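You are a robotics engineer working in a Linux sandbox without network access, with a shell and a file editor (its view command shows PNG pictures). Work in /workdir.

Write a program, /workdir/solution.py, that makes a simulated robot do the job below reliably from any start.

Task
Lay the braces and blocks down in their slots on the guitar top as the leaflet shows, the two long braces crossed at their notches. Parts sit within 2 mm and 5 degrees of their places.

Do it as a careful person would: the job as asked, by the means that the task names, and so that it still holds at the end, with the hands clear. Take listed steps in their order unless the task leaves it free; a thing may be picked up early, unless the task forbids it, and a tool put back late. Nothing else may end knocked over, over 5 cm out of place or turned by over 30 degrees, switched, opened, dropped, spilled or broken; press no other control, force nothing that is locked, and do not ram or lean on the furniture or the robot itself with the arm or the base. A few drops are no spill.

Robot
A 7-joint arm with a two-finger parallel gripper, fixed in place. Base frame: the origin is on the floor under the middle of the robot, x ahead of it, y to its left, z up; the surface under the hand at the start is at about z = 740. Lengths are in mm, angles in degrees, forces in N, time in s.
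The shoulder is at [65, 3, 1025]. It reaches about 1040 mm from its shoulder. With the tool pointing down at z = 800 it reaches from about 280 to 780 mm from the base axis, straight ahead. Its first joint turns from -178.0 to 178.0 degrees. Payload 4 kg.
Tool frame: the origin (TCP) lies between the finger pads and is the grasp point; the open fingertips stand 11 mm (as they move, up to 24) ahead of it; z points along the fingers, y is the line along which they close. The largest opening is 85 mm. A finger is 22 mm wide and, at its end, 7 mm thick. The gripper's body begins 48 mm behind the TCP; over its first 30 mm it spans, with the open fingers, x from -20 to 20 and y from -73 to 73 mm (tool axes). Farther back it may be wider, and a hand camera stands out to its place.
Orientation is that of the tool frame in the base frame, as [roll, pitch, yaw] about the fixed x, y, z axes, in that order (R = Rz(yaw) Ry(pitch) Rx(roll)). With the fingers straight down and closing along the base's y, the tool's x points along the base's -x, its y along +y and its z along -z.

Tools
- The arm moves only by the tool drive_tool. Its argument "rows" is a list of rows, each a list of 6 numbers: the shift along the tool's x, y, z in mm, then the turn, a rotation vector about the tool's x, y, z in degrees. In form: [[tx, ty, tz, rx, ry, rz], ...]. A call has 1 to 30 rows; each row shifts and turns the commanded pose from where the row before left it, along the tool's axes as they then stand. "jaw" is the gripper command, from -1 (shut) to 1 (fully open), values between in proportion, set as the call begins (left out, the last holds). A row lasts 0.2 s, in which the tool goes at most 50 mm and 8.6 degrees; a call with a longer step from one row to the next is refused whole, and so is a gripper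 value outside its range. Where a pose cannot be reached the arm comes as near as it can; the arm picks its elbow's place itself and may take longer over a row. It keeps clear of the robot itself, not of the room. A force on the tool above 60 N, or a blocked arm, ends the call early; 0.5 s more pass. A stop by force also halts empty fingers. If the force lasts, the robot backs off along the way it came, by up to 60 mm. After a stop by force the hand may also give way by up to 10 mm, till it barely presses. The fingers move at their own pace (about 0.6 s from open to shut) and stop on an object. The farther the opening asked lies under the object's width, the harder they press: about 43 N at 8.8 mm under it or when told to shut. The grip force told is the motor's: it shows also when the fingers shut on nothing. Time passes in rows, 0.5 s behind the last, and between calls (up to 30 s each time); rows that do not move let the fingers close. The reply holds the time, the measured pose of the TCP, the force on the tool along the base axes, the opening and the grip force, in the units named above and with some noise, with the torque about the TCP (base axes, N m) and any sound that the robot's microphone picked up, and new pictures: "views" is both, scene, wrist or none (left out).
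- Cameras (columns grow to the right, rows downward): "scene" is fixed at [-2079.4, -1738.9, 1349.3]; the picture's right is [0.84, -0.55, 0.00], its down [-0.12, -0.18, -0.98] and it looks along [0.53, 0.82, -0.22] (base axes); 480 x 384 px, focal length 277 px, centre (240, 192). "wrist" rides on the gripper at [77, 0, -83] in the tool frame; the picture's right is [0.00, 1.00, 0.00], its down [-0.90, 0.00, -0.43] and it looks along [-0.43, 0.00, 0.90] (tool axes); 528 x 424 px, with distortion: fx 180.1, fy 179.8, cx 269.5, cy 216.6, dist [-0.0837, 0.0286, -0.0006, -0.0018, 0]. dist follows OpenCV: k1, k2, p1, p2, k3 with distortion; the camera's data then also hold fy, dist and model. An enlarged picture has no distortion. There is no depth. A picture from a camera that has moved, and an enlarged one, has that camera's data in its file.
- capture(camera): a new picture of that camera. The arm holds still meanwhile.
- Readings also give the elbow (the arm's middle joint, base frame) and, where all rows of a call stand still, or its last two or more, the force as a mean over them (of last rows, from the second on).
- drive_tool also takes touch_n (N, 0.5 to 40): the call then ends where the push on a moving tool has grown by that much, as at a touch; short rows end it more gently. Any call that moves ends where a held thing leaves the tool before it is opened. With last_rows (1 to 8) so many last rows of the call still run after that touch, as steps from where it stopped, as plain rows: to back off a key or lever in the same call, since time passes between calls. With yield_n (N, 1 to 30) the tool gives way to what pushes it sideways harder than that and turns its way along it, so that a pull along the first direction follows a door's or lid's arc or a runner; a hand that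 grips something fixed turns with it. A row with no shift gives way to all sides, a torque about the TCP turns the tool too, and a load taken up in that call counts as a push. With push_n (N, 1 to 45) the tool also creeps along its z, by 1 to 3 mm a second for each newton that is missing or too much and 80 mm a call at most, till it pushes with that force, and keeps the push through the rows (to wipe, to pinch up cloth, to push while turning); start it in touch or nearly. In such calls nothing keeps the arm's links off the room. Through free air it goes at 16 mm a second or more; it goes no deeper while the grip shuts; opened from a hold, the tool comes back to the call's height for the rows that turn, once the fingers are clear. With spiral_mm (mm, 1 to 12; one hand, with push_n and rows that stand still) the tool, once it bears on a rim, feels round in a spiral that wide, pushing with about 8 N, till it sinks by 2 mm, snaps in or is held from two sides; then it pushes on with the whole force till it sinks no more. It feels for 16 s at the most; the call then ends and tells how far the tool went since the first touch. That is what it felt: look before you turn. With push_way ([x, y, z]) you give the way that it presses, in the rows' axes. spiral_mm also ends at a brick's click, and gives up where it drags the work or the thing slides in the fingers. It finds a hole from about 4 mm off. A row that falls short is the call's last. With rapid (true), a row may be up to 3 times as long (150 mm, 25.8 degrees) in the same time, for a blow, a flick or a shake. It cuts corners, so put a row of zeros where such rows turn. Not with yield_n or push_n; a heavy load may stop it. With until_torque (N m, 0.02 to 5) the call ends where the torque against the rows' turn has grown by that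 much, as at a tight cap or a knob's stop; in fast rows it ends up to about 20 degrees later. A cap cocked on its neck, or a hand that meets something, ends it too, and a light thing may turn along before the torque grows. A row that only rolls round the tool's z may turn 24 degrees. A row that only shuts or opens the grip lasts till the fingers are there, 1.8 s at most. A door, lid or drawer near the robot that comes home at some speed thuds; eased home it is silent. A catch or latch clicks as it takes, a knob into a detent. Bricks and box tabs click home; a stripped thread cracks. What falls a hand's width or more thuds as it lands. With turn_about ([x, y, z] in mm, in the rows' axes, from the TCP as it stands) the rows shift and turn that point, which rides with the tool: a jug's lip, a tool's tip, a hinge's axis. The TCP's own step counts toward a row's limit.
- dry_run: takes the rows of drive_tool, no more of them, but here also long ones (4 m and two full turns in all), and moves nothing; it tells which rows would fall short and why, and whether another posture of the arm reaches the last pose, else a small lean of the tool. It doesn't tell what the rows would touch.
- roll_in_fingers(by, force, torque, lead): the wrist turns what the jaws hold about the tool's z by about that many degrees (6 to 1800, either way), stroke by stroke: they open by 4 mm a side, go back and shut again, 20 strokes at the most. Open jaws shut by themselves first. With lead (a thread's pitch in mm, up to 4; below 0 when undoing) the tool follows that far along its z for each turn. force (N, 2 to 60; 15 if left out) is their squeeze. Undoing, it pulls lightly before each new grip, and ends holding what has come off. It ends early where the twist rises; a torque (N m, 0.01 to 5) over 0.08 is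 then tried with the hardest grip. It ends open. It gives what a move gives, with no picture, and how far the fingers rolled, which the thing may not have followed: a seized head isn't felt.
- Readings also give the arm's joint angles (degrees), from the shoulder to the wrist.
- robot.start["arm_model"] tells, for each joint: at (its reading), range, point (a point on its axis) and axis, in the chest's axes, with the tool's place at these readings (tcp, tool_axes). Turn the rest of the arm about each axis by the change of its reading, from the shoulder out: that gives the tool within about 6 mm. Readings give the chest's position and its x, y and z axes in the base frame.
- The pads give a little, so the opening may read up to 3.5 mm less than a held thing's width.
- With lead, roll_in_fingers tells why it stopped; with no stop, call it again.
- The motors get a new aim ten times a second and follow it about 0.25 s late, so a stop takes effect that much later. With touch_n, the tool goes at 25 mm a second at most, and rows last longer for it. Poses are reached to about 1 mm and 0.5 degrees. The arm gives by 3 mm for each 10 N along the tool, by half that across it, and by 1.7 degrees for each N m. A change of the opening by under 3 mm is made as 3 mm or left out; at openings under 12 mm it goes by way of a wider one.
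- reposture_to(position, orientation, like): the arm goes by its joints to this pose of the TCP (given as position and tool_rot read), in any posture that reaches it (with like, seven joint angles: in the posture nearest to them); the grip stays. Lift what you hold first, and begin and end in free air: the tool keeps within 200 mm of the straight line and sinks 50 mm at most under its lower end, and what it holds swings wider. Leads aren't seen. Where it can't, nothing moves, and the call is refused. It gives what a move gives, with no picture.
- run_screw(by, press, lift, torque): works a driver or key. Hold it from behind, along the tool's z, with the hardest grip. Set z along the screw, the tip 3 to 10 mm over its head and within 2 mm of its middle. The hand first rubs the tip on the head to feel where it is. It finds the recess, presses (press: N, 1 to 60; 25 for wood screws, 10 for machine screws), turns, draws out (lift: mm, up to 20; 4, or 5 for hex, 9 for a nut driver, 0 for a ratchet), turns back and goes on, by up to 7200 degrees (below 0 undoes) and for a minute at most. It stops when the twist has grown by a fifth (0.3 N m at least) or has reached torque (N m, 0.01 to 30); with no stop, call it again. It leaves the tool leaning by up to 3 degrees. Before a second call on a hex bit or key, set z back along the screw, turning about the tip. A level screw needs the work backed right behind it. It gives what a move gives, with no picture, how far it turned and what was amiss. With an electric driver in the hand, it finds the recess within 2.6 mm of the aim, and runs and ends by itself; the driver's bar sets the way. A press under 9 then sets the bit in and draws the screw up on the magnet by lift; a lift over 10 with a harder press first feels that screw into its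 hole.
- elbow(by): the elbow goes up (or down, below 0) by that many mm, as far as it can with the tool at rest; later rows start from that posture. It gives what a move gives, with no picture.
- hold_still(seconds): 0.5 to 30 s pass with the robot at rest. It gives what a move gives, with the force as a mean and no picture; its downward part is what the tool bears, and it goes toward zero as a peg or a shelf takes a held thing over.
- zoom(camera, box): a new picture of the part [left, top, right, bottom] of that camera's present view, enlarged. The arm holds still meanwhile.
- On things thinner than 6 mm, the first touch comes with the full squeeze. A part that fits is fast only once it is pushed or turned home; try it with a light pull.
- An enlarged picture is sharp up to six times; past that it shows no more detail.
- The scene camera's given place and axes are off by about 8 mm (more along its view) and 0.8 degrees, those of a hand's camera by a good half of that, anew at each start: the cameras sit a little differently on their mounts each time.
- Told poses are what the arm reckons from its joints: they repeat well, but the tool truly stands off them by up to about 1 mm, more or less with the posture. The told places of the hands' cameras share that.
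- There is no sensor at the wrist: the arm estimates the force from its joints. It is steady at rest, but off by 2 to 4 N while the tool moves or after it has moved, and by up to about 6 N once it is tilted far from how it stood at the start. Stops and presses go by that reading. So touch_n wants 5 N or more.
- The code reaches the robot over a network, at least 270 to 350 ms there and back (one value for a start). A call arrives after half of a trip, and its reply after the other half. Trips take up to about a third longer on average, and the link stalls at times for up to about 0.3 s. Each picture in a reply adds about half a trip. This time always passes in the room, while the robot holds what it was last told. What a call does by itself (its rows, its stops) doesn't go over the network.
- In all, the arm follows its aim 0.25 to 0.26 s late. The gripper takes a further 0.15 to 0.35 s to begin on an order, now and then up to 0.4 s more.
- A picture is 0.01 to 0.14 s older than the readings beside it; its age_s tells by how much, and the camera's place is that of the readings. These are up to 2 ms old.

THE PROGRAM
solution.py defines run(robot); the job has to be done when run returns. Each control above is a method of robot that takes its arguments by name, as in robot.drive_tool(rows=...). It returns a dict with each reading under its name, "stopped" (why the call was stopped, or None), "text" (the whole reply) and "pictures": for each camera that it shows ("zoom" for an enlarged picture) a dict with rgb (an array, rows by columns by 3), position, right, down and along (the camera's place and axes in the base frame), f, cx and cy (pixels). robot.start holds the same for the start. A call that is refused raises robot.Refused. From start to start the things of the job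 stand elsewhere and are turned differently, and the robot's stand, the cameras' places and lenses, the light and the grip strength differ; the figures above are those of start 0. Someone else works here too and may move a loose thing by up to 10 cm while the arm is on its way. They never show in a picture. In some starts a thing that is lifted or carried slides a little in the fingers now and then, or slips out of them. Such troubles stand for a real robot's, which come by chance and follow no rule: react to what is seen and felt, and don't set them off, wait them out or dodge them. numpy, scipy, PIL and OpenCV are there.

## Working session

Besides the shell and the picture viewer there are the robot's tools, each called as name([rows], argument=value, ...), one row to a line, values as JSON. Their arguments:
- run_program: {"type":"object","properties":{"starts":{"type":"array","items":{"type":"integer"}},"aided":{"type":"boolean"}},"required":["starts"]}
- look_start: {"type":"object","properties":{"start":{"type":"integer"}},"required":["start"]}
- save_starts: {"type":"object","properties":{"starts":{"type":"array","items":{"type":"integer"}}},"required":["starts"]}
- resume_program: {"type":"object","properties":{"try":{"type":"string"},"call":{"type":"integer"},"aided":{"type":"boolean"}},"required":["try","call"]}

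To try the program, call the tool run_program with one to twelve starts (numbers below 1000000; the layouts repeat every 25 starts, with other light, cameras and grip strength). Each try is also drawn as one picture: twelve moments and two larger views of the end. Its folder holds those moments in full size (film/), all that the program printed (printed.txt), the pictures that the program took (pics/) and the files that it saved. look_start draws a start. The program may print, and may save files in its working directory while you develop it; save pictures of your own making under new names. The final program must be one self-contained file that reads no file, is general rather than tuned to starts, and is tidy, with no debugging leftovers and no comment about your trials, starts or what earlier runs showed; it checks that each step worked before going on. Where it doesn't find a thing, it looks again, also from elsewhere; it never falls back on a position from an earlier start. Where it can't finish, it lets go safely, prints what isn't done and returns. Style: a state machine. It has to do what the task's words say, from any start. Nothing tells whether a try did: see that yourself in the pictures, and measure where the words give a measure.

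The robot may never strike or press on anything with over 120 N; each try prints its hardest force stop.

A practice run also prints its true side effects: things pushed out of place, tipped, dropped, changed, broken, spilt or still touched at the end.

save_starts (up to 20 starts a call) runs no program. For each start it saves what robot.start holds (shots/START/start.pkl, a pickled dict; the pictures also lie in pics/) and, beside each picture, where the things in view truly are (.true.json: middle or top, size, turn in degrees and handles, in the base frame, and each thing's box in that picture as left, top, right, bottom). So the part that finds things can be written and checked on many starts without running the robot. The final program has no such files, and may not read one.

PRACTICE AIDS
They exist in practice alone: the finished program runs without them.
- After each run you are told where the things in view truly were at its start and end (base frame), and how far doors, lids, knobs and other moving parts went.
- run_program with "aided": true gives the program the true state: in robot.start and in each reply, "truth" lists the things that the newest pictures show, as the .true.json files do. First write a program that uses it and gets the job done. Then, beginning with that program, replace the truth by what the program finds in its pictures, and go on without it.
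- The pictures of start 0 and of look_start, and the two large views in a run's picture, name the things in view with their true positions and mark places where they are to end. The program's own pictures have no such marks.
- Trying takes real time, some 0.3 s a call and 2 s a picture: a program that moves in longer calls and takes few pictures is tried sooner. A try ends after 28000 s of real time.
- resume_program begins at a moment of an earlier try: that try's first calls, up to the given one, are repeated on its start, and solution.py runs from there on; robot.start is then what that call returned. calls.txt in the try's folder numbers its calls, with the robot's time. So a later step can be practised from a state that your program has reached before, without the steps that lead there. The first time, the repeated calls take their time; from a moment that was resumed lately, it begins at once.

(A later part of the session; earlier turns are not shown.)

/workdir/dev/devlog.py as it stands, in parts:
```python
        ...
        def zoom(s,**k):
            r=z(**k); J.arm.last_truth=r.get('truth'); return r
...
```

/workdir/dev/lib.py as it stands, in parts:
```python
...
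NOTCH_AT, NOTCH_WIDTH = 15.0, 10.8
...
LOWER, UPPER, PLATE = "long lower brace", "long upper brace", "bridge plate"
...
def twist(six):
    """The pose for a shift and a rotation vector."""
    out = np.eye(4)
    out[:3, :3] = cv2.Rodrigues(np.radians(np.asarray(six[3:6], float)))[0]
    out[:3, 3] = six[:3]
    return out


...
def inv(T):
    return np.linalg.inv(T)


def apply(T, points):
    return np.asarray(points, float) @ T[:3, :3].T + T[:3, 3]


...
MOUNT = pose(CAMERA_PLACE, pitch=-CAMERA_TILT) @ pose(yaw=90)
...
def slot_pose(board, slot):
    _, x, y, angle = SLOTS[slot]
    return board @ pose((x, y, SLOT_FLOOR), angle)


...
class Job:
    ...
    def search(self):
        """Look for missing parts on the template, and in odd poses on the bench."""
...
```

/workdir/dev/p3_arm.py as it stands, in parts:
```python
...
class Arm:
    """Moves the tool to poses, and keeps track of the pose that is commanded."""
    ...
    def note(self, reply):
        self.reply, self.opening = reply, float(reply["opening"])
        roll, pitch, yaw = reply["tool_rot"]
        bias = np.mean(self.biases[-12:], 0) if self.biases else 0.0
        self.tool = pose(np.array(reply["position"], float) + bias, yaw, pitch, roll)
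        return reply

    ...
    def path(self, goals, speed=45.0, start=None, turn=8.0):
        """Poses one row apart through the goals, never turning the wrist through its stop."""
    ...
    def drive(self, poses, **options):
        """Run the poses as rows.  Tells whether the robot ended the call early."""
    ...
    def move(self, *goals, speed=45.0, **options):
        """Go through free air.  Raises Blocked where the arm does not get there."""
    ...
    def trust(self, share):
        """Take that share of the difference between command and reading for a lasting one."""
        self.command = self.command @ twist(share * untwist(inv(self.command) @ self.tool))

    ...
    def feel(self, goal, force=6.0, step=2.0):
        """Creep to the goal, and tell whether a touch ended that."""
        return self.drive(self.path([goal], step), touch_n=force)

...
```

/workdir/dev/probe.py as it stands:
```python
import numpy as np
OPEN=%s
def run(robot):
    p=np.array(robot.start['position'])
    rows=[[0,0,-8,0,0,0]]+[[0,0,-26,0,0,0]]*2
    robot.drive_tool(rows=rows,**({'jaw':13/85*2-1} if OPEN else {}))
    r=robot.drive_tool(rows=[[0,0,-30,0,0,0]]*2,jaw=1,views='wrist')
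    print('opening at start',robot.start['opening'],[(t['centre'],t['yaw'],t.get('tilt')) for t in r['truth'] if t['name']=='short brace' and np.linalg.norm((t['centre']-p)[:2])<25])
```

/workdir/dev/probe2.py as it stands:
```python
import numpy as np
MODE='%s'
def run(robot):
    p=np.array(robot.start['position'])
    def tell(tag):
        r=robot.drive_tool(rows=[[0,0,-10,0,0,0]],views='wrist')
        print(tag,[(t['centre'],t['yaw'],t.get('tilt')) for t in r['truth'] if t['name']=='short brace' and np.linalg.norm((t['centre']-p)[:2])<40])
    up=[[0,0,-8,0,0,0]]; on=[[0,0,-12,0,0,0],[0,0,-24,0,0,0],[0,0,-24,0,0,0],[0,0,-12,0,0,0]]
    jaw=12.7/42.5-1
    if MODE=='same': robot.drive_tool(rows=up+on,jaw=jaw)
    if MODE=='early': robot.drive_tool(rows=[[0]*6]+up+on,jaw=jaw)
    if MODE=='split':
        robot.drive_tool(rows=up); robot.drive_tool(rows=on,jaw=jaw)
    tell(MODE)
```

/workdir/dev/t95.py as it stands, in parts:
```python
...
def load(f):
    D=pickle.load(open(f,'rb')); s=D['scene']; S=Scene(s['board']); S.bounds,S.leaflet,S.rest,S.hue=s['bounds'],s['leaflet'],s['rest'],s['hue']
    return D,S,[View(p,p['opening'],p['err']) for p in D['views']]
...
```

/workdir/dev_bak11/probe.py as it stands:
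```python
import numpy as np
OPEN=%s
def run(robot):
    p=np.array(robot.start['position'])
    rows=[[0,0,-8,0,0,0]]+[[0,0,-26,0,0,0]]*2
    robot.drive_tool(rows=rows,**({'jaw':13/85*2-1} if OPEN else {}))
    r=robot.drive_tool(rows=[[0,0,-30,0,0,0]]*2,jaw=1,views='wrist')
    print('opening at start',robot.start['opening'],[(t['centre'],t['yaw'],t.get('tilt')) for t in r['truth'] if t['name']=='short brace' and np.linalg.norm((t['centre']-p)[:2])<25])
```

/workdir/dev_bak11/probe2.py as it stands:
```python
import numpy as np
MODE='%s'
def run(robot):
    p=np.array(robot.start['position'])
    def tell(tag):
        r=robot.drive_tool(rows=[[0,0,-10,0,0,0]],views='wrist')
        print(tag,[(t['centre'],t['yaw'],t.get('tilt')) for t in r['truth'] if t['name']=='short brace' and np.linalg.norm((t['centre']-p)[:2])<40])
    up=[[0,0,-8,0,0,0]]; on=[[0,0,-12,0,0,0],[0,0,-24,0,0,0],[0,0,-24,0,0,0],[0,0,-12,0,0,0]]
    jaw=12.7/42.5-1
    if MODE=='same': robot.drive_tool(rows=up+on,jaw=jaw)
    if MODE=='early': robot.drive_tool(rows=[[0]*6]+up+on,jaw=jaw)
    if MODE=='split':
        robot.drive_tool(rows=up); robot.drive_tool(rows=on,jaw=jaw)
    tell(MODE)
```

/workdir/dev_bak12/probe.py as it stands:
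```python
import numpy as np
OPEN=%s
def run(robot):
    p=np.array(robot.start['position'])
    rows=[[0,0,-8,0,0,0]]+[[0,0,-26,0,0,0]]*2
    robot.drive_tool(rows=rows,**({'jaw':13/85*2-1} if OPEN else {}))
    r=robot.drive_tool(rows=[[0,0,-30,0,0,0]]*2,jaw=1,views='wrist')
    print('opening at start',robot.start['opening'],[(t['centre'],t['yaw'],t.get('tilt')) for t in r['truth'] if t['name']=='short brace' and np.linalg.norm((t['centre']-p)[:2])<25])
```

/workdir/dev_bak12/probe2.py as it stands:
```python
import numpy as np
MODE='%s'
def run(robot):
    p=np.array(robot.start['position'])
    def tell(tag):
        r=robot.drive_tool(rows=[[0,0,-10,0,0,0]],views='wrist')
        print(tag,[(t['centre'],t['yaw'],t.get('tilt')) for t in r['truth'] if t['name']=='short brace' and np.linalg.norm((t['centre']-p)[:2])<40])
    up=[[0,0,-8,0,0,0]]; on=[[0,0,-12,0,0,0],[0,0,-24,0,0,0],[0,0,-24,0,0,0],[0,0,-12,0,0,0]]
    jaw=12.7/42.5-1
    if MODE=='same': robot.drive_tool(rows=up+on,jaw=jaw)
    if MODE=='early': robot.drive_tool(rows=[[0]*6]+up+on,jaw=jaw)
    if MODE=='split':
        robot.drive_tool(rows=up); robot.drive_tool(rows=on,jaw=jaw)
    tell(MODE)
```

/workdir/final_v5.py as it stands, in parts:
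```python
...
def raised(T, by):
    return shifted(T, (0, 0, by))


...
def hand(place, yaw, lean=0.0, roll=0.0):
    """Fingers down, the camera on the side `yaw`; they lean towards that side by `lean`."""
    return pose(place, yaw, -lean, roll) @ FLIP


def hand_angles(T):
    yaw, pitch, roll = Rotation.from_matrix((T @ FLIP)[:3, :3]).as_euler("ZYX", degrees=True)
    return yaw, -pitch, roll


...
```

```bash
cd /workdir && cat > solution.py <<'E'
def run(robot):
    s = robot.start
    print({k: s.get(k) for k in ("position", "tool_rot", "force", "opening", "stopped")})
    r = robot.capture(camera="wrist")
    for t in r["truth"]:
        if "long" in t["name"] or "plate" in t["name"]:
            print(t)
    robot.zoom(camera="wrist", box=[170, 170, 370, 330])
E
```

```text
(no output)
```

resume_program(try="082_start158", call=464, aided=true)

```text
start 158: the program ran to its end; ended at 884 s after 2 calls; force stops 0; side effects: br cross2 is still touched; picture: runs/084_start158/film.png
truly, at the start (base frame, mm): long lower brace middle [152.0, 644.0, 748.0], turned 49.0 degrees; long upper brace middle [514.0, 265.0, 748.0], turned 39.0 degrees; thick brace middle [168.0, 719.0, 749.0], turned 47.0 degrees; tone bar middle [309.0, 195.0, 747.0], turned 130.0 degrees; tone bar middle [583.0, 266.0, 747.0], turned 52.0 degrees; short brace middle [614.0, 195.0, 745.0], turned 41.0 degrees; short brace middle [72.0, 623.0, 745.0], turned 27.0 degrees; short brace middle [589.0, 214.0, 745.0], turned 58.0 degrees; short brace middle [63.0, 726.0, 745.0], turned 40.0 degrees; short brace middle [682.0, 277.0, 745.0], turned 50.0 degrees; short brace middle [138.0, 777.0, 745.0], turned 72.0 degrees; flat strip middle [258.0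, 805.0, 744.0], turned 140.0 degrees; neck block middle [677.0, 350.0, 760.0], turned -46.0 degrees; tail block middle [564.0, 65.0, 760.0], turned -8.0 degrees; bridge plate middle [-13.0, 619.0, 752.0], turned 35.0 degrees; square cleat middle [655.0, 231.0, 743.0], turned 126.0 degrees
truly, at the end (base frame, mm): long lower brace middle [346.0, 453.0, 762.0], turned -3.0 degrees; long upper brace middle [331.0, 436.0, 768.0], turned -90.0 degrees; thick brace middle [235.0, 547.0, 764.0], turned 45.0 degrees; tone bar middle [431.0, 345.0, 762.0], turned -159.0 degrees; tone bar middle [423.0, 385.0, 762.0], turned 21.0 degrees; short brace middle [302.0, 334.0, 760.0], turned 3.0 degrees; short brace middle [448.0, 481.0, 760.0], turned 87.0 degrees; short brace middle [297.0, 384.0, 760.0], turned 3.0 degrees; flat strip middle [219.0, 564.0, 759.0], turned 45.0 degrees; neck block middle [677.0, 350.0, 760.0], turned -46.0 degrees; tail block middle [564.0, 65.0, 760.0], turned -8.0 degrees; bridge plate middle [377.0, 406.0, 757.0], turned 45.0 degrees; square cleat middle [405.0, 290.0, 758.0], turned 90.0 degrees; bracing leaflet middle [515.0, 759.0, 873.0], turned -43.0 degrees; plate rest middle [-13.0, 619.0, 745.0], turned 35.0 degrees
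{'position': [330.7, 393.6, 792.4], 'tool_rot': [179.9, 0.2, -90.3], 'force': [0.1, 0.4, 1.2], 'opening': 8.7, 'stopped': None}
{'name': 'long lower brace', 'centre': [346.0, 453.0, 762.0], 'size': [290.0, 9.0, 16.0], 'yaw': -3.0, 'tilt': 63, 'foot_top_z': [755.0, 770.0]}
{'name': 'long upper brace', 'centre': [331.0, 436.0, 768.0], 'size': [290.0, 9.0, 16.0], 'yaw': -90.0, 'tilt': 0, 'foot_top_z': [760.0, 777.0]}
{'name': 'bridge plate', 'centre': [377.0, 406.0, 757.0], 'size': [74.0, 22.0, 4.0], 'yaw': 45.0, 'tilt': 0, 'foot_top_z': [755.0, 759.0]}
{'name': 'plate rest', 'centre': [-13.0, 619.0, 745.0], 'size': [55.0, 34.0, 10.0], 'yaw': 35.0, 'tilt': 0, 'foot_top_z': [740.0, 750.0]}
```

```bash
cd /workdir && cp solution.py dev/probe.py && cp final_v5.py solution.py
```

```text
(no output)
```

View /workdir/runs/082_start158/pics/510_zoom.png

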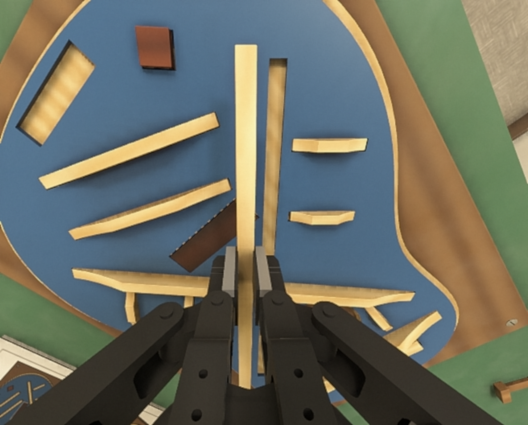

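```bash
cd /workdir; ls runs/084_start158/pics; sed -n 1,58p solution.py; sed -n 40,92p dev/p3_arm.py; grep -n "def hover" -A14 dev/p5_plan.py; grep -n "HOVER\b.*=" dev/*.py | head -3
```

```text
516_wrist.json
516_wrist.png
517_zoom.json
517_zoom.png
"""Lay the braces and blocks into the template on the guitar top, in the leaflet's order.

The hand camera is calibrated on the template.  Each part is then found on the bench, gripped,
measured in the fingers, lined up over its slot, felt home, let go and looked at again.

The states are the methods of `Job`, at the end of this file:
    find_template > calibrate > survey > choose
    choose > select > approach > grip > carry > rest_on_rim or cross > lower > release > press_home > check > choose
    choose > review > choose > finish
A part that is lost, has fallen over or is hemmed in goes by way of recover, search, examine,
clear_template, stand_up, make_room, push and set_down, and from there back to choose.

Lengths are in mm, angles in degrees, poses are 4 x 4 matrices in the base frame.
"""
import collections
import contextlib
import copy
import functools
import itertools

import cv2
import numpy as np
from scipy import ndimage
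from scipy.spatial import ConvexHull
from scipy.spatial.transform import Rotation

# ------------------------------------------------------------------ the kit
# Board frame: origin on the bench under the mat's middle, x away from the robot, y to the neck.
BENCH_Z = 740.0
BOARD_HALF, BOARD_SHIFT, BOARD_TOP = (162.0, 224.5), 3.0, 12.0
MAT_TOP, SLOT_DEPTH, SLOT_PLAY = 18.7, 3.7, 0.8
SLOT_FLOOR = MAT_TOP - SLOT_DEPTH
MAT_OUTLINE = [(-202.5, 0), (-200, 36), (-190, 75), (-170, 107), (-150, 123), (-120, 136),
               (-90, 140), (-60, 138), (-30, 130), (0, 117), (30, 104), (55, 100), (80, 102),
               (110, 106), (135, 108), (160, 102), (180, 87), (195, 66), (203, 42), (206, 0)]
SOUND_HOLE, HOLE_LEDGE = (0.0, 82.0, 41.0), 3.0
SCREWS = list(itertools.product((-146.0, 146.0), (-205.5, 211.5)))
BOARD_COLOUR, MAT_COLOUR = (127, 92, 61), (71, 96, 122)
NOTCH_AT, NOTCH_WIDTH = 15.0, 10.8
REST_HEIGHT = 10.0
LEAFLET_HALF, LEAFLET_RIDGE, LEAFLET_HEIGHT, LEAFLET_DOUBT = (96.5, 210.0), 48.0, 265.0, 7.0

# kind: length, width, height, length and end height of the scallops, colour
KINDS = {
    "flat strip": (130, 16, 8, 0, 0, "light"),
    "square cleat": (17, 17, 7, 0, 0, "dark"),
    "bridge plate": (74, 22, 4, 0, 0, "dark"),
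    "short brace": (46, 7, 11, 13.8, 4.7, "light"),
    "thick brace": (190, 12, 17, 45, 4.7, "light"),
    "tone bar": (125, 8, 13, 37.5, 4.7, "light"),
    "long lower brace": (290, 9, 16, 45, 4.7, "light"),
    "long upper brace": (290, 9, 16, 45, 4.7, "light"),
    "tail block": (62, 15, 40, 0, 0, "dark"),
    "neck block": (55, 28, 40, 0, 0, "dark"),
}
LOWER, UPPER, PLATE = "long lower brace", "long upper brace", "bridge plate"

# The slots in the leaflet's order: kind, x, y, heading (for a long brace, towards its notch).
        return stretch, np.degrees(np.arccos(forearm[2])), np.degrees(np.arctan2(forearm[1], forearm[0]))

    def reaches(self, T, slack=0.0):
        stretch, bend, spin = self.joints(T)
        return 255 + slack < stretch < 729 - slack and 8 < bend < 114 - slack / 3 and abs(spin) < 166 - slack

    # -------------------------------------------------------------- moves
    def path(self, goals, speed=45.0, start=None, turn=8.0):
        """Poses one row apart through the goals, never turning the wrist through its stop."""
        def numbers(T):
            yaw, lean, roll = hand_angles(T)
            return np.r_[T[:3, 3], self.bearing(T) + wrap(yaw - self.bearing(T)), lean, roll]

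        poses, here = [], numbers(self.command if start is None else start)
        for goal in goals:
            change = numbers(goal) - here
            if np.abs(change).max() < 0.2 and goal is not goals[-1]:
                continue
            need = max(np.linalg.norm(change[:3]) / speed, np.abs(change[3:]).sum() / turn, 1e-6)
            ramp = np.arange(1, int(np.ceil(need)) + (3 if need > 1 else 1))
            steps = np.minimum(np.minimum(ramp, ramp[::-1]), 2.0)
            for part in np.cumsum(steps) / steps.sum():
                at = here + change * part
                poses.append(hand(at[:3], *at[3:]))
            here = here + change
        return poses

    def rows(self, poses):
        chain = [self.command] + list(poses)
        return [untwist(inv(a) @ b).round(4).tolist() for a, b in zip(chain, chain[1:])]

    def drive(self, poses, **options):
        """Run the poses as rows.  Tells whether the robot ended the call early."""
        for first in range(0, len(poses), 30):
            chunk = poses[first:first + 30]
            reply = self.note(self.robot.drive_tool(rows=self.rows(chunk), **options))
            self.command = self.tool if reply["stopped"] else chunk[-1]
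            if reply["stopped"]:
                return True
        return False

    def move(self, *goals, speed=45.0, **options):
        """Go through free air.  Raises Blocked where the arm does not get there."""
        poses = self.path(goals, speed)
        for first in range(0, len(poses), 30):
            chunk = poses[first:first + 30]
            stopped = self.drive(chunk, **options)
            miss = untwist(inv(chunk[-1]) @ self.tool)
            self.command = self.tool
            if stopped or np.linalg.norm(miss[:3]) > 15 or np.linalg.norm(miss[3:]) > 3:
                raise Blocked(self.reply["stopped"] or "the arm fell short of a pose")

    def trust(self, share):
191:    def hover(self, part, held, seat):
192-        """The hand's pose beside the slot in which the camera has the part against plain ground."""
193-        room, options = Room(self.scene, part), []
194-        seen = part.shape.points[apply(held, part.shape.points)[:, 0] > -FINGER_HALF]
195-        ahead = apply(held, seen)[:, 0]
196-        for along, side, aside in itertools.product((0, 8, -8, 16, -16), (1, -1), (10, 16, 22, 28)):
197-            T = raised(seat, HOVER) @ pose((along, side * (part.shape.width + aside), 0))
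198-            tool, points = T @ inv(held), apply(T, seen)
199-            eye = apply(tool, CAMERA_PLACE)
200-            behind = eye + (points - eye) * (self.scene.level + MAT_TOP - eye[2]) / (points[:, 2:] - eye[2])
201-            plain = np.minimum(self.scene.plain(behind), 5.0)
202-            if self.arm.reaches(tool) and room.clearance(points) > 8:
203-                worth = 2 * plain[ahead > ahead.max() - 2].mean() + plain.mean()
204-                options.append((worth - (abs(along) + aside) / 20, tool))
205-        return max(options, key=lambda option: option[0], default=(0, raised(seat, ABOVE) @ inv(held)))[1]
dev/e7.py:54:sub('p5_plan.py','ABOVE, HOVER, MOST_LEAN = 70.0, 32.0, 68.0\n','ABOVE, HOVER, MOST_LEAN = 70.0, 32.0, 68.0\nROLL_FROM, ROLL_ROOM = 26.0, 76.0\n')
dev/lib.py:1153:ABOVE, HOVER, MOST_LEAN, EDGE_BERTH = 70.0, 32.0, 68.0, 170.0
dev/p5_plan.py:4:ABOVE, HOVER, MOST_LEAN, EDGE_BERTH = 70.0, 32.0, 68.0, 170.0
```

```bash
cd /workdir && cat final_v5.py > solution.py && cat >> solution.py <<'E'


def run(robot):
    arm = Arm(robot)
    def show(tag):
        r = robot.capture(camera="wrist")
        print(tag, arm.tool[:3, 3].round(1), np.round(hand_angles(arm.tool), 1), arm.reply["force"], arm.reply.get("stopped"),
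              [(t["centre"], t["yaw"], t["tilt"], t["foot_top_z"]) for t in r["truth"] if "long" in t["name"]])
    show("start")
    yaw = hand_angles(arm.tool)[0] - 3
    seat = hand((330.7, 393.6, 787.7), yaw)
    arm.move(raised(seat, 26)); show("26")
    arm.drive(arm.path([raised(seat, 19)], 20)); show("19")
    for z in (16, 14, 12, 10.7, 9.5, 8.5, 7.5, 6.5, 5.5, 4.7):
        arm.trust(0.7)
        arm.feel(raised(seat, z), 7, 2); show(z)
E
sed -n 1,40p dev/p3_arm.py
```

```text
# ------------------------------------------------------------------ the arm
class Blocked(Exception):
    """A move that cannot be made, or that was stopped on its way."""


class Arm:
    """Moves the tool to poses, and keeps track of the pose that is commanded."""

    def __init__(self, robot):
        self.robot = robot
        self.shoulder = np.array(robot.start["chest position"], float)
        self.shoulder[:2] += robot.start["arm_model"]["point"][0][:2]
        self.mount_error, self.colour_gains = np.zeros(6), np.ones(3)
        self.biases = []
        self.note(robot.start)
        self.command, self.camera_ahead = self.tool, 0.0
        offset = inv(self.tool) @ self.view(robot.start["pictures"]["wrist"]).tool
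        self.camera_ahead = offset[2, 3] / MOUNT[2, 2]

    def note(self, reply):
        self.reply, self.opening = reply, float(reply["opening"])
        roll, pitch, yaw = reply["tool_rot"]
        bias = np.mean(self.biases[-12:], 0) if self.biases else 0.0
        self.tool = pose(np.array(reply["position"], float) + bias, yaw, pitch, roll)
        return reply

    # -------------------------------------------------------------- reach
    def bearing(self, T, back=HAND_LENGTH):
        """The side, seen from the shoulder, on which the wrist lies, or a point that far behind T."""
        wrist = apply(T, (0, 0, -back)) - self.shoulder
        return float(np.degrees(np.arctan2(wrist[1], wrist[0])))

    def joints(self, T):
        """Stretch from shoulder to wrist, and the last two joints, with the elbow up."""
        wrist = T[:3, 3] - HAND_LENGTH * T[:3, 2] - self.shoulder
        stretch, out = np.linalg.norm(wrist), np.hypot(wrist[0], wrist[1])
        dip = np.arccos(np.clip((stretch ** 2 + FOREARM ** 2 - UPPER_ARM ** 2) / (2 * stretch * FOREARM), -1, 1))
        slope = np.arctan2(wrist[2], out) - dip
        forearm = np.r_[wrist[:2] / out * np.cos(slope), np.sin(slope)] @ T[:3, :3]
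        return stretch, np.degrees(np.arccos(forearm[2])), np.degrees(np.arctan2(forearm[1], forearm[0]))
```

```bash
cd /workdir && python3 - <<'E'
t=open('solution.py').read()
t=t.replace('''    arm = Arm(robot)
    def show(tag):''','''    arm = Arm.__new__(Arm)
    arm.robot, arm.shoulder, arm.biases = robot, np.array([65.0, 3.0, 1025.0]), []
    arm.note(robot.hold_still(seconds=0.5))
    arm.command = arm.tool
    def show(tag):''')
open('solution.py','w').write(t); open('dev/probe2.py','w').write(t)
E
tail -22 solution.py; sed -n 135,150p dev/p3_arm.py
```

```text
def run(robot):
    Job(robot).run()


def run(robot):
    arm = Arm.__new__(Arm)
    arm.robot, arm.shoulder, arm.biases = robot, np.array([65.0, 3.0, 1025.0]), []
    arm.note(robot.hold_still(seconds=0.5))
    arm.command = arm.tool
    def show(tag):
        r = robot.capture(camera="wrist")
        print(tag, arm.tool[:3, 3].round(1), np.round(hand_angles(arm.tool), 1), arm.reply["force"], arm.reply.get("stopped"),
              [(t["centre"], t["yaw"], t["tilt"], t["foot_top_z"]) for t in r["truth"] if "long" in t["name"]])
    show("start")
    yaw = hand_angles(arm.tool)[0] - 3
    seat = hand((330.7, 393.6, 787.7), yaw)
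    arm.move(raised(seat, 26)); show("26")
    arm.drive(arm.path([raised(seat, 19)], 20)); show("19")
    for z in (16, 14, 12, 10.7, 9.5, 8.5, 7.5, 6.5, 5.5, 4.7):
        arm.trust(0.7)
        arm.feel(raised(seat, z), 7, 2); show(z)
        half = size * np.clip(((high - low) / size).max(), 1 / 6, 1) / 2
        middle = np.clip((low + high) / 2, half, size - half)
        reply = self.robot.zoom(camera="wrist", box=[int(round(v)) for v in np.r_[middle - half, middle + half]])
        view = self.view(reply["pictures"]["zoom"])
        self.biases.append(view.tool[:3, 3] - np.array(self.reply["position"], float))
        self.tool = view.tool
        return view


def jaw_for(opening):
    return float(np.clip(opening / 42.5 - 1, -1, 1))
```

resume_program(try="082_start158", call=460, aided=true)

```text
start 158: the program ran to its end; ended at 899 s after 26 calls; force stops 0; side effects: br cross2 is still touched; picture: runs/085_start158/film.png
truly, at the start (base frame, mm): long lower brace middle [152.0, 644.0, 748.0], turned 49.0 degrees; long upper brace middle [514.0, 265.0, 748.0], turned 39.0 degrees; thick brace middle [168.0, 719.0, 749.0], turned 47.0 degrees; tone bar middle [309.0, 195.0, 747.0], turned 130.0 degrees; tone bar middle [583.0, 266.0, 747.0], turned 52.0 degrees; short brace middle [614.0, 195.0, 745.0], turned 41.0 degrees; short brace middle [72.0, 623.0, 745.0], turned 27.0 degrees; short brace middle [589.0, 214.0, 745.0], turned 58.0 degrees; short brace middle [63.0, 726.0, 745.0], turned 40.0 degrees; short brace middle [682.0, 277.0, 745.0], turned 50.0 degrees; short brace middle [138.0, 777.0, 745.0], turned 72.0 degrees; flat strip middle [258.0, 805.0, 744.0], turned 140.0 degrees; neck block middle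 [677.0, 350.0, 760.0], turned -46.0 degrees; tail block middle [564.0, 65.0, 760.0], turned -8.0 degrees; bridge plate middle [-13.0, 619.0, 752.0], turned 35.0 degrees; square cleat middle [655.0, 231.0, 743.0], turned 126.0 degrees
truly, at the end (base frame, mm): long lower brace middle [345.0, 453.0, 762.0], turned -3.0 degrees; long upper brace middle [331.0, 435.0, 768.0], turned -90.0 degrees; thick brace middle [235.0, 547.0, 764.0], turned 45.0 degrees; tone bar middle [431.0, 345.0, 762.0], turned -159.0 degrees; tone bar middle [423.0, 385.0, 762.0], turned 21.0 degrees; short brace middle [302.0, 334.0, 760.0], turned 3.0 degrees; short brace middle [448.0, 481.0, 760.0], turned 87.0 degrees; short brace middle [297.0, 384.0, 760.0], turned 3.0 degrees; short brace middle [224.0, 485.0, 760.0], turned 135.0 degrees; short brace middle [398.0, 485.0, 760.0], turned 87.0 degrees; flat strip middle [219.0, 564.0, 759.0], turned 45.0 degrees; neck block middle [677.0, 350.0, 760.0], turned -46.0 degrees; tail block middle [564.0, 65.0, 760.0], turned -8.0 degrees; bridge plate middle [377.0, 406.0, 757.0], turned 45.0 degrees; square cleat middle [405.0, 290.0, 758.0], turned 90.0 degrees; bracing leaflet middle [515.0, 759.0, 873.0], turned -43.0 degrees
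start [352.8 395.5 821.7] [-87.3  -0.3  -0.2] [0.8, 0.2, 1.2] None [([346.0, 451.0, 763.0], -3.0, 0, [755.0, 771.0]), ([351.0, 437.0, 797.0], -87.0, 0, [789.0, 805.0])]
26 [330.8 393.3 813.8] [-90.6   0.2  -0.1] [1.1, 0.2, 0.1] None [([346.0, 451.0, 763.0], -3.0, 0, [755.0, 771.0]), ([331.0, 435.0, 789.0], -91.0, 0, [780.0, 798.0])]
19 [330.3 393.6 805.8] [-90.1  -0.    0.4] [0.1, 0.3, 1.5] None [([346.0, 451.0, 763.0], -3.0, 0, [755.0, 771.0]), ([331.0, 435.0, 781.0], -90.0, 0, [773.0, 790.0])]
16 [330.5 393.5 804. ] [-90.1  -0.2  -0.3] [0.3, -0.5, 0.9] None [([346.0, 451.0, 763.0], -3.0, 0, [755.0, 771.0]), ([331.0, 435.0, 780.0], -90.0, 0, [771.0, 788.0])]
14 [330.8 393.5 801.5] [-90.6   0.3  -0.1] [-0.1, -0.2, 1.1] None [([346.0, 451.0, 763.0], -3.0, 0, [755.0, 771.0]), ([331.0, 435.0, 777.0], -91.0, 0, [768.0, 786.0])]
12 [330.5 393.4 799.9] [-90.1  -0.4   0.2] [-1.3, -0.2, 0.2] None [([346.0, 451.0, 763.0], -3.0, 0, [755.0, 771.0]), ([331.0, 436.0, 776.0], -90.0, 0, [767.0, 784.0])]
10.7 [330.6 394.3 797.3] [-90.5   0.1  -0. ] [-0.3, -0.7, 0.2] None [([346.0, 451.0, 763.0], -3.0, 0, [755.0, 771.0]), ([331.0, 436.0, 773.0], -91.0, 0, [765.0, 782.0])]
9.5 [331.1 393.2 797.9] [-90.5  -0.    0. ] [-0.8, -0.3, 0.0] None [([346.0, 451.0, 763.0], -3.0, 0, [755.0, 771.0]), ([331.0, 435.0, 773.0], -91.0, 0, [765.0, 782.0])]
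8.5 [330.8 393.6 796.5] [-90.  -0.   0.] [-0.8, 0.2, 0.1] None [([346.0, 451.0, 763.0], -3.0, 0, [755.0, 771.0]), ([331.0, 435.0, 772.0], -90.0, 0, [763.0, 780.0])]
7.5 [330.9 393.6 795.6] [-90.  -0.   0.] [-1.6, 0.7, 0.4] None [([346.0, 451.0, 763.0], -3.0, 0, [755.0, 771.0]), ([331.0, 436.0, 771.0], -90.0, 0, [762.0, 779.0])]
6.5 [330.4 394.2 794.7] [-90.5  -0.4   0.1] [0.0, 0.8, 3.0] None [([346.0, 452.0, 764.0], -3.0, 11, [755.0, 772.0]), ([331.0, 436.0, 770.0], -91.0, 0, [762.0, 779.0])]
5.5 [330.6 393.2 792.4] [-90.6   0.1   0. ] [-0.9, 0.7, 0.8] None [([345.0, 453.0, 762.0], -3.0, 64, [755.0, 770.0]), ([331.0, 435.0, 768.0], -90.0, 0, [760.0, 776.0])]
4.7 [330.5 393.3 792.5] [-90.    0.1  -0. ] [-0.2, 0.9, 0.6] None [([345.0, 453.0, 762.0], -3.0, 64, [755.0, 770.0]), ([331.0, 435.0, 768.0], -90.0, 0, [760.0, 776.0])]
```

```bash
cd /workdir && cp final_v5.py solution.py
```

```text
(no output)
```

```bash
cd /workdir/dev; cat devlog.py | head -60; ls ../runs | sed 's/_start.*//' | uniq -c | tail -32 | tr '\n' ';'; grep -n "peck\|inhand\|reg " ../runs/083_start124/log.txt | tail -22; du -sh ../runs
```

```text
# ---- dev
import pickle as _pk, time as _tm
_N=[0]; _JOB=[]; CAP=[2600]; PREP=[]
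def _pic(v):
    M=v.tool@MOUNT
    return dict(rgb=v.rgb.astype(np.uint8),f=v.focal[0],cx=v.centre[0]+.5,cy=v.centre[1]+.5,position=M[:3,3],right=M[:3,0],down=M[:3,1],along=M[:3,2],opening=v.opening,err=untwist(inv(M)@v.camera))
def _scene(S):
    return dict(board=S.board,bounds=S.bounds,leaflet=S.leaflet,rest=S.rest,hue=S.hue,loose=[(p.kind,p.pose,p.doubt) for p in S.loose],laid={k:(p.kind,p.pose) for k,p in S.laid.items()})
def _tr(J,d):
    if 'held' not in d or not d['truth']: return ''
    m=J.part.middle; t=min(d['truth'],key=lambda t:np.linalg.norm(m-t['centre']))
    return f" truth {((t['centre']-m)@J.arm.tool[:3,:3]).round(1)} {wrap(t['yaw']-heading(J.part.pose),180):.0f} tilt {t.get('tilt')}"
def log(*a,dump=None):
    J=_JOB[0]; tag=''
    if a[0]=='state' and J.arm.reply['time_s']>CAP[0]: raise GiveUp('time cap')
    if dump:
        _N[0]+=1; d=dict(dump); d['views']=[_pic(v) for v in d['views']]; d['scene']=_scene(d['scene']); d['truth']=J.arm.last_truth
        tag=f' #{_N[0]}'+_tr(J,d); _pk.dump(d,open(f'd{_N[0]:03d}.pkl','wb'))
    with np.printoptions(suppress=True,linewidth=200), open('log.txt','a') as f: print(f"{J.arm.reply['time_s']:6.1f}",*a,tag,file=f)
def run(robot):
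    if 'wrist' not in robot.start.get('pictures',{}): robot.start['pictures']=robot.capture(camera='wrist')['pictures']
    J=Job(robot); _JOB.append(J); J.arm.last_truth=None; z=robot.zoom
    class R:
        def __getattr__(s,k): return getattr(robot,k)
        def zoom(s,**k):
            r=z(**k); J.arm.last_truth=r.get('truth'); return r
    J.arm.robot=R()
    for f in PREP: f(J)
    J.run()
     12 054;      1 055;     12 056;      1 057;      1 058;      1 059;     12 060;     12 061;      1 062;      1 063;     12 064;     12 065;     12 066;     12 067;      1 068;      1 069;      1 070;      1 071;      1 072;      1 073;      1 074;     12 075;      1 076;      4 077;      4 078;     12 079;      4 080;      4 081;     12 082;      3 083;      1 084;      1 085;406: 737.5    peck 0 0 [ 0.35  0.03 -7.91 -0.1  -0.3  -0.26] [-0.8, -3.1, 4.3] False 
407: 741.9    peck 1 0 [ 0.54  0.48 -7.91 -0.1  -0.3   0.24] [-2.3, -0.8, 5.5] False 
408: 746.6    peck -1 0 [-0.64  0.87 -4.41 -0.    0.   -0.26] [-0.7, 0.2, -1.0] False 
417: 766.9    reg [ 0.17 -0.14  0.   -0.   -0.    0.06] 69 0.99 
419: 769.8    reg [ 0.12 -1.54 -0.   -0.   -0.   -0.01] 15 1.0 
431: 783.2    inhand [ 0.2  -0.02 -0.09] 0.78 15.0  #61 truth [-0.1  0.7 -0.9] 0 tilt 1
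434: 787.0    inhand [ 0.16 -0.02 -0.03] 1.0 15.0  #62 truth [ 0.6  0.3 -0.8] -1 tilt 1
435: 787.0    reg [ 0.08 -0.02  0.    0.    0.   -0.02] 45 1.0 
446: 812.1    reg [0. 0. 0. 0. 0. 0.] 0 0.0 
448: 815.1    reg [0. 0. 0. 0. 0. 0.] 0 0.0 
460: 828.7    inhand [ 0.35 -0.24 -0.59] 0.69 27.9  #65 truth [ 0.3  0.5 -0.9] 0 tilt 0
463: 835.7    inhand [0.04 0.35 0.14] 0.69 27.9  #66 truth [ 0.6  1.5 -0.9] -0 tilt 0
464: 835.7    reg [-1.03  1.13 -0.    0.   -0.   -0.16] 47 0.96 
475: 861.6    reg [0. 0. 0. 0. 0. 0.] 0 0.0 
477: 864.4    reg [0. 0. 0. 0. 0. 0.] 0 0.0 
483: 869.4    reg [0. 0. 0. 0. 0. 0.] 0 0.0 
485: 873.4    reg [0. 0. 0. 0. 0. 0.] 0 0.0 
487: 878.1    reg [0. 0. 0. 0. 0. 0.] 0 0.0 
489: 882.0    reg [0. 0. 0. 0. 0. 0.] 0 0.0 
491: 887.2    reg [0. 0. 0. 0. 0. 0.] 0 0.0 
512: 893.7    reg [0. 0. 0. 0. 0. 0.] 0 0.0 
514: 896.6    reg [-0.64  0.58 -0.    0.   -0.    0.01] 0 0.0 
26G	../runs
```

```bash
cd /workdir/dev; cat > t93.py <<'E'
import glob,re,pickle,numpy as np
from lib import *
rows=[]
for lg in sorted(glob.glob('../runs/0[4-8]*_start*/log.txt')):
    run=lg.split('/')[2]
    if int(run[:3])<47: continue
    L=open(lg).read().splitlines()
    i=next((i for i,l in enumerate(L) if l.split()[1:3]==['state','cross']),None)
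    if i is None: continue
    ih=next(l for l in L[i::-1] if 'inhand' in l); rg=next(l for l in L[i::-1] if ' reg ' in l)
    n=int(re.search(r'#(\d+)',ih)[1]); tr=np.array(re.search(r'truth \[([^\]]*)\]',ih)[1].split(),float)
    ch=np.array(re.search(r'\[([^\]]*)\]',ih)[1].split(),float); sh=float(ih.split(']')[1].split()[0])
    reg=np.array(re.search(r'\[([^\]]*)\]',rg)[1].split(),float)
    d=pickle.load(open(f'../runs/{run}/d{n:03d}.pkl','rb')); B=d['scene']['board']
    M=d['views'][0]; cam=np.eye(4); cam[:3,0],cam[:3,1],cam[:3,2],cam[:3,3]=M['right'],M['down'],M['along'],M['position']; tool=cam@inv(MOUNT)
    low=[t for t in d['truth'] if t['name']==LOWER]
    if not low: continue
    S=slot_pose(B@twist(reg),12); e=np.array(low[0]['centre'])-S[:3,3]; n2=S[:3,1]*np.sign(S[:3,1]@tool[:3,0])
    lo=e@n2
    lp=d['scene']['laid'][12][1]; est=(lp[:3,3]-slot_pose(B,12)[:3,3])@n2
    j=next((k for k in range(i+1,len(L)) if L[k].split()[1]=='state'),len(L)); pk=[l for l in L[i:j] if 'peck' in l]
    k=next((k for k in range(j,len(L)) if L[k].split()[1:3]==['state','choose']),len(L))
    sinks=sum(' sink' in l for l in L[j:k]); good=any(' check ' in l for l in L[j:k]); 
    notch=apply(d['held'],(NOTCH_AT,0,0))[0]
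    rows.append((tr[0],lo,est,len(pk),sinks,good))
    print(run,f'part {tr[0]:5.1f} z {tr[2]:4.1f} lower {lo:5.1f} est {est:5.1f} rel {tr[0]-lo:5.1f} ch {ch[0]:5.1f} sh {sh} notchx {notch:.0f} pecks',[tuple(l.split()[2:4]) for l in pk][1:],'sinks',sinks,'' if good else 'BAD')
R=np.array(rows,float); rel=R[:,0]-R[:,1]; ok=np.abs(rel)<3
print(len(R),'part',R[ok,0].mean(),R[ok,0].std(),'lower',R[ok,1].mean(),R[ok,1].std(),'rel',rel[ok].mean(),rel[ok].std(),'corr',np.corrcoef(R[ok,1],R[ok,2])[0,1],'est sd',R[ok,2].std(), 'bad',(R[:,5]==0).sum())
E
python3 t93.py > /tmp/t93.txt; tail -1 /tmp/t93.txt; tail -75 /tmp/t93.txt | cut -c1-150
```

```text
066_start122 part   0.0 z -0.3 lower  -0.3 est  -0.9 rel   0.3 ch   0.4 sh 1.0 notchx -27 pecks [] sinks 2 
053_start17 part   0.2 z -0.7 lower   0.0 est  -0.8 rel   0.2 ch  -0.3 sh 0.97 notchx -27 pecks [] sinks 5 BAD
053_start21 part  -0.9 z -0.3 lower  -1.3 est   0.3 rel   0.4 ch   0.0 sh 1.0 notchx -58 pecks [] sinks 2 
053_start22 part   0.9 z -0.8 lower   0.5 est  -0.8 rel   0.4 ch  -0.1 sh 1.0 notchx -27 pecks [] sinks 2 
053_start23 part  -0.8 z -1.8 lower  -0.6 est  -0.4 rel  -0.2 ch  -0.1 sh 1.0 notchx -27 pecks [] sinks 2 
053_start24 part   1.1 z -1.6 lower   1.2 est  -0.2 rel  -0.1 ch  -0.2 sh 1.0 notchx -27 pecks [] sinks 4 
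054_start27 part   0.3 z -1.0 lower   0.6 est  -0.4 rel  -0.3 ch  -0.2 sh 1.0 notchx -27 pecks [] sinks 2 
054_start28 part   1.4 z -1.0 lower   0.7 est  -0.8 rel   0.7 ch  -0.1 sh 1.0 notchx -28 pecks [] sinks 2 
054_start29 part  -0.0 z -0.5 lower  -0.4 est   0.3 rel   0.4 ch   0.1 sh 0.95 notchx -57 pecks [] sinks 2 
054_start30 part   0.3 z -0.5 lower   0.7 est  -1.0 rel  -0.4 ch  -0.3 sh 1.0 notchx -27 pecks [] sinks 2 
054_start31 part   0.2 z -1.6 lower   0.4 est  -0.8 rel  -0.2 ch  -0.2 sh 1.0 notchx -27 pecks [] sinks 2 
054_start33 part   0.8 z -1.8 lower   0.5 est   0.6 rel   0.3 ch  -0.1 sh 0.98 notchx -57 pecks [] sinks 2 
054_start35 part   0.0 z -0.7 lower  -0.3 est   0.7 rel   0.3 ch   0.1 sh 1.0 notchx -57 pecks [] sinks 3 
054_start38 part  -0.7 z -0.8 lower  -0.7 est  -0.3 rel   0.0 ch   0.1 sh 0.98 notchx -28 pecks [] sinks 2 
054_start39 part   0.9 z -0.9 lower   1.3 est  -0.0 rel  -0.4 ch  -0.2 sh 1.0 notchx -28 pecks [] sinks 21 BAD
056_start26 part   0.1 z -0.6 lower   0.4 est  -0.3 rel  -0.3 ch   0.2 sh 0.98 notchx -28 pecks [] sinks 2 
056_start36 part   0.1 z -1.1 lower  -0.3 est  -0.9 rel   0.4 ch   0.1 sh 0.99 notchx -27 pecks [] sinks 2 
056_start37 part   1.0 z -0.1 lower   0.6 est   0.0 rel   0.4 ch   0.1 sh 0.98 notchx -28 pecks [] sinks 2 
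056_start40 part   0.5 z -0.1 lower   0.2 est   0.5 rel   0.3 ch   0.0 sh 0.94 notchx -57 pecks [] sinks 13 BAD
056_start41 part   0.5 z -1.9 lower   0.2 est  -1.0 rel   0.3 ch   0.1 sh 1.0 notchx -27 pecks [] sinks 3 
056_start42 part   0.0 z -0.7 lower  -0.6 est  -1.0 rel   0.6 ch   0.0 sh 1.0 notchx -27 pecks [] sinks 2 
056_start43 part   1.0 z  0.3 lower   0.1 est  -0.9 rel   0.9 ch  -0.2 sh 1.0 notchx -27 pecks [] sinks 2 
056_start44 part   0.5 z  0.1 lower   0.9 est  -0.5 rel  -0.4 ch   0.8 sh 1.0 notchx -27 pecks [] sinks 2 
056_start46 part  -0.2 z -0.7 lower   1.2 est   0.6 rel  -1.4 ch  -0.2 sh 0.96 notchx -57 pecks [] sinks 8 BAD
056_start47 part   1.1 z -1.0 lower   0.9 est  -0.1 rel   0.2 ch   0.0 sh 0.97 notchx -27 pecks [] sinks 2 
056_start48 part   0.1 z -1.0 lower  -1.0 est  -1.0 rel   1.1 ch  -0.0 sh 0.99 notchx -28 pecks [] sinks 2 
058_start46 part   0.0 z -0.7 lower   1.1 est   0.6 rel  -1.1 ch  -0.1 sh 0.97 notchx -57 pecks [('0', '0'), ('1', '0'), ('0', '0'), ('0', '0'), ('0',
059_start46 part   0.2 z -0.2 lower  -0.4 est  -1.0 rel   0.6 ch  -0.1 sh 1.0 notchx -26 pecks [] sinks 2 
060_start49 part  -0.6 z  0.0 lower  -1.1 est  -0.7 rel   0.5 ch  -0.3 sh 1.0 notchx -27 pecks [('1', '0'), ('-1', '0')] sinks 2 
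060_start50 part  -0.5 z  3.1 lower   0.6 est   0.5 rel  -1.1 ch  -1.4 sh 0.95 notchx -57 pecks [('1', '0'), ('-1', '0')] sinks 4 
060_start52 part  -0.8 z -0.8 lower  -0.9 est  -0.5 rel   0.1 ch  -0.2 sh 0.94 notchx -27 pecks [] sinks 2 
060_start53 part   0.1 z -0.9 lower   0.4 est  -0.6 rel  -0.3 ch   0.0 sh 1.0 notchx -27 pecks [] sinks 2 
060_start54 part  -0.8 z -0.3 lower  -1.0 est   0.0 rel   0.2 ch  -0.1 sh 0.94 notchx -58 pecks [] sinks 2 
060_start55 part  -0.4 z  0.8 lower  -1.4 est  -0.3 rel   1.0 ch  -0.3 sh 0.84 notchx -27 pecks [('1', '0'), ('-1', '0')] sinks 2 
060_start56 part  -0.3 z -0.6 lower   0.1 est   0.5 rel  -0.4 ch  -0.0 sh 0.98 notchx -57 pecks [] sinks 2 
060_start57 part  -6.3 z  0.3 lower  -1.2 est  -0.4 rel  -5.1 ch  -2.8 sh 0.81 notchx -33 pecks [('1', '0'), ('-1', '0'), ('0', '1'), ('0', '-1'), ('1
060_start58 part  -0.5 z  0.2 lower  -0.1 est   0.4 rel  -0.4 ch   0.0 sh 0.97 notchx -57 pecks [] sinks 2 
060_start59 part   1.2 z -0.7 lower   1.0 est  -0.1 rel   0.2 ch  -0.2 sh 0.92 notchx -28 pecks [] sinks 4 
060_start60 part   0.7 z -0.6 lower   0.9 est   0.6 rel  -0.2 ch  -0.0 sh 0.95 notchx -57 pecks [] sinks 2 
060_start63 part  -1.8 z  4.7 lower  -1.0 est  -0.7 rel  -0.8 ch   1.5 sh 0.99 notchx -27 pecks [] sinks 4 
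064_start73 part   0.6 z -0.9 lower   1.2 est  -0.3 rel  -0.6 ch   0.0 sh 1.0 notchx -28 pecks [] sinks 2 
064_start74 part   0.7 z -0.4 lower  -0.2 est  -0.9 rel   0.9 ch  -0.1 sh 1.0 notchx -27 pecks [] sinks 2 
064_start75 part  -9.2 z -0.2 lower   0.4 est  -1.0 rel  -9.6 ch   3.8 sh 0.7 notchx -24 pecks [('1', '0'), ('-1', '0'), ('0', '1'), ('0', '-1'), ('1.
064_start76 part   0.4 z -1.4 lower   0.3 est  -0.5 rel   0.1 ch   0.0 sh 1.0 notchx -27 pecks [] sinks 2 
064_start77 part   1.1 z -0.7 lower   0.5 est   0.1 rel   0.6 ch  -0.1 sh 0.82 notchx -27 pecks [] sinks 2 
064_start78 part  -0.0 z -0.9 lower  -0.4 est  -0.7 rel   0.4 ch  -0.1 sh 0.98 notchx -28 pecks [] sinks 2 
064_start79 part   0.5 z -1.1 lower  -0.8 est   0.4 rel   1.3 ch  -0.0 sh 0.95 notchx -58 pecks [] sinks 4 
064_start80 part  -0.1 z  0.0 lower  -0.7 est  -0.8 rel   0.6 ch   0.1 sh 1.0 notchx -28 pecks [] sinks 2 
064_start81 part  -0.4 z -0.6 lower  -0.4 est  -0.7 rel  -0.0 ch   0.3 sh 1.0 notchx -28 pecks [] sinks 2 
064_start82 part   0.7 z  0.2 lower   0.0 est  -1.0 rel   0.7 ch   0.0 sh 1.0 notchx -28 pecks [] sinks 5 
064_start87 part   0.8 z -0.5 lower   0.5 est  -0.0 rel   0.3 ch  -0.1 sh 1.0 notchx -27 pecks [] sinks 5 
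064_start92 part   0.8 z -0.9 lower   0.2 est  -0.6 rel   0.6 ch  -0.2 sh 1.0 notchx -28 pecks [] sinks 2 
065_start100 part  -0.5 z -0.3 lower  -0.3 est   0.6 rel  -0.2 ch  -0.0 sh 0.97 notchx -57 pecks [] sinks 2 
065_start101 part   0.4 z  0.0 lower   0.5 est  -0.6 rel  -0.1 ch   0.1 sh 1.0 notchx -28 pecks [('1', '0'), ('-1', '0')] sinks 2 
065_start102 part   0.2 z -0.8 lower  -0.9 est  -1.0 rel   1.1 ch   0.2 sh 1.0 notchx -28 pecks [] sinks 2 
065_start103 part   0.7 z -0.8 lower   0.2 est  -0.4 rel   0.5 ch  -0.2 sh 1.0 notchx -28 pecks [] sinks 2 
065_start104 part   0.3 z -1.7 lower  -0.1 est   1.1 rel   0.4 ch   0.1 sh 1.0 notchx -56 pecks [] sinks 2 
065_start105 part   0.6 z -0.8 lower  -0.0 est   0.1 rel   0.6 ch   0.2 sh 1.0 notchx -28 pecks [] sinks 2 
065_start106 part   1.0 z -0.4 lower   0.3 est  -0.1 rel   0.7 ch   0.2 sh 1.0 notchx -28 pecks [] sinks 5 
065_start107 part   0.2 z -1.1 lower  -0.6 est  -0.6 rel   0.8 ch  -0.4 sh 0.95 notchx -28 pecks [] sinks 4 
065_start108 part  -0.2 z -0.4 lower   0.4 est   0.8 rel  -0.6 ch  -0.1 sh 0.96 notchx -58 pecks [] sinks 2 
065_start109 part   0.7 z  0.2 lower   0.5 est  -0.8 rel   0.2 ch   0.0 sh 0.99 notchx -28 pecks [] sinks 2 
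065_start110 part   1.0 z -0.6 lower   1.5 est   1.5 rel  -0.5 ch  -0.3 sh 0.56 notchx -57 pecks [('1', '0'), ('-1', '0')] sinks 2 
065_start75 part  -0.8 z -0.8 lower  -0.3 est   1.0 rel  -0.5 ch  -0.0 sh 1.0 notchx -58 pecks [] sinks 2 
066_start111 part   1.7 z -0.1 lower   2.0 est  -0.4 rel  -0.3 ch  -0.3 sh 1.0 notchx -27 pecks [] sinks 4 
066_start112 part   1.0 z -0.4 lower   0.6 est  -0.3 rel   0.4 ch  -0.1 sh 1.0 notchx -27 pecks [] sinks 2 
066_start113 part   1.1 z -0.8 lower   0.6 est  -0.5 rel   0.5 ch  -0.1 sh 1.0 notchx -27 pecks [] sinks 2 
066_start114 part   0.8 z -1.3 lower   0.4 est  -0.2 rel   0.4 ch   0.1 sh 0.98 notchx -27 pecks [] sinks 2 
066_start115 part   0.2 z -0.6 lower   0.1 est   0.5 rel   0.1 ch   0.1 sh 1.0 notchx -58 pecks [] sinks 2 
066_start116 part  -0.2 z  2.3 lower   1.4 est   0.0 rel  -1.6 ch   1.5 sh 0.96 notchx -28 pecks [] sinks 2 
066_start117 part   1.1 z -0.3 lower   1.9 est  -0.3 rel  -0.8 ch   0.0 sh 1.0 notchx -28 pecks [] sinks 2 
066_start118 part   0.3 z -1.5 lower  -0.0 est  -0.8 rel   0.3 ch   0.1 sh 0.99 notchx -27 pecks [] sinks 2 
066_start119 part  -0.2 z  0.1 lower  -0.6 est  -0.7 rel   0.4 ch  -0.1 sh 1.0 notchx -28 pecks [] sinks 2 
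066_start120 part  -0.1 z -1.0 lower   0.5 est   0.1 rel  -0.6 ch   0.0 sh 1.0 notchx -28 pecks [] sinks 2 
066_start121 part  -1.3 z  8.3 lower  -5.5 est   0.4 rel   4.2 ch  -3.0 sh 0.99 notchx -57 pecks [('1', '0'), ('-1', '0'), ('0', '1'), ('0', '-1'), ('
066_start122 part   0.0 z -0.3 lower  -0.3 est  -0.9 rel   0.3 ch   0.4 sh 1.0 notchx -27 pecks [] sinks 2 Traceback (most recent call last):
  File "/workdir/dev/t93.py", line 11, in <module>
    n=int(re.search(r'#(\d+)',ih)[1]); tr=np.array(re.search(r'truth \[([^\]]*)\]',ih)[1].split(),float)
                                                   ~~~~~~~~~~~~~~~~~~~~~~~~~~~~~~~~~~~^^^
TypeError: 'NoneType' object is not subscriptable
```

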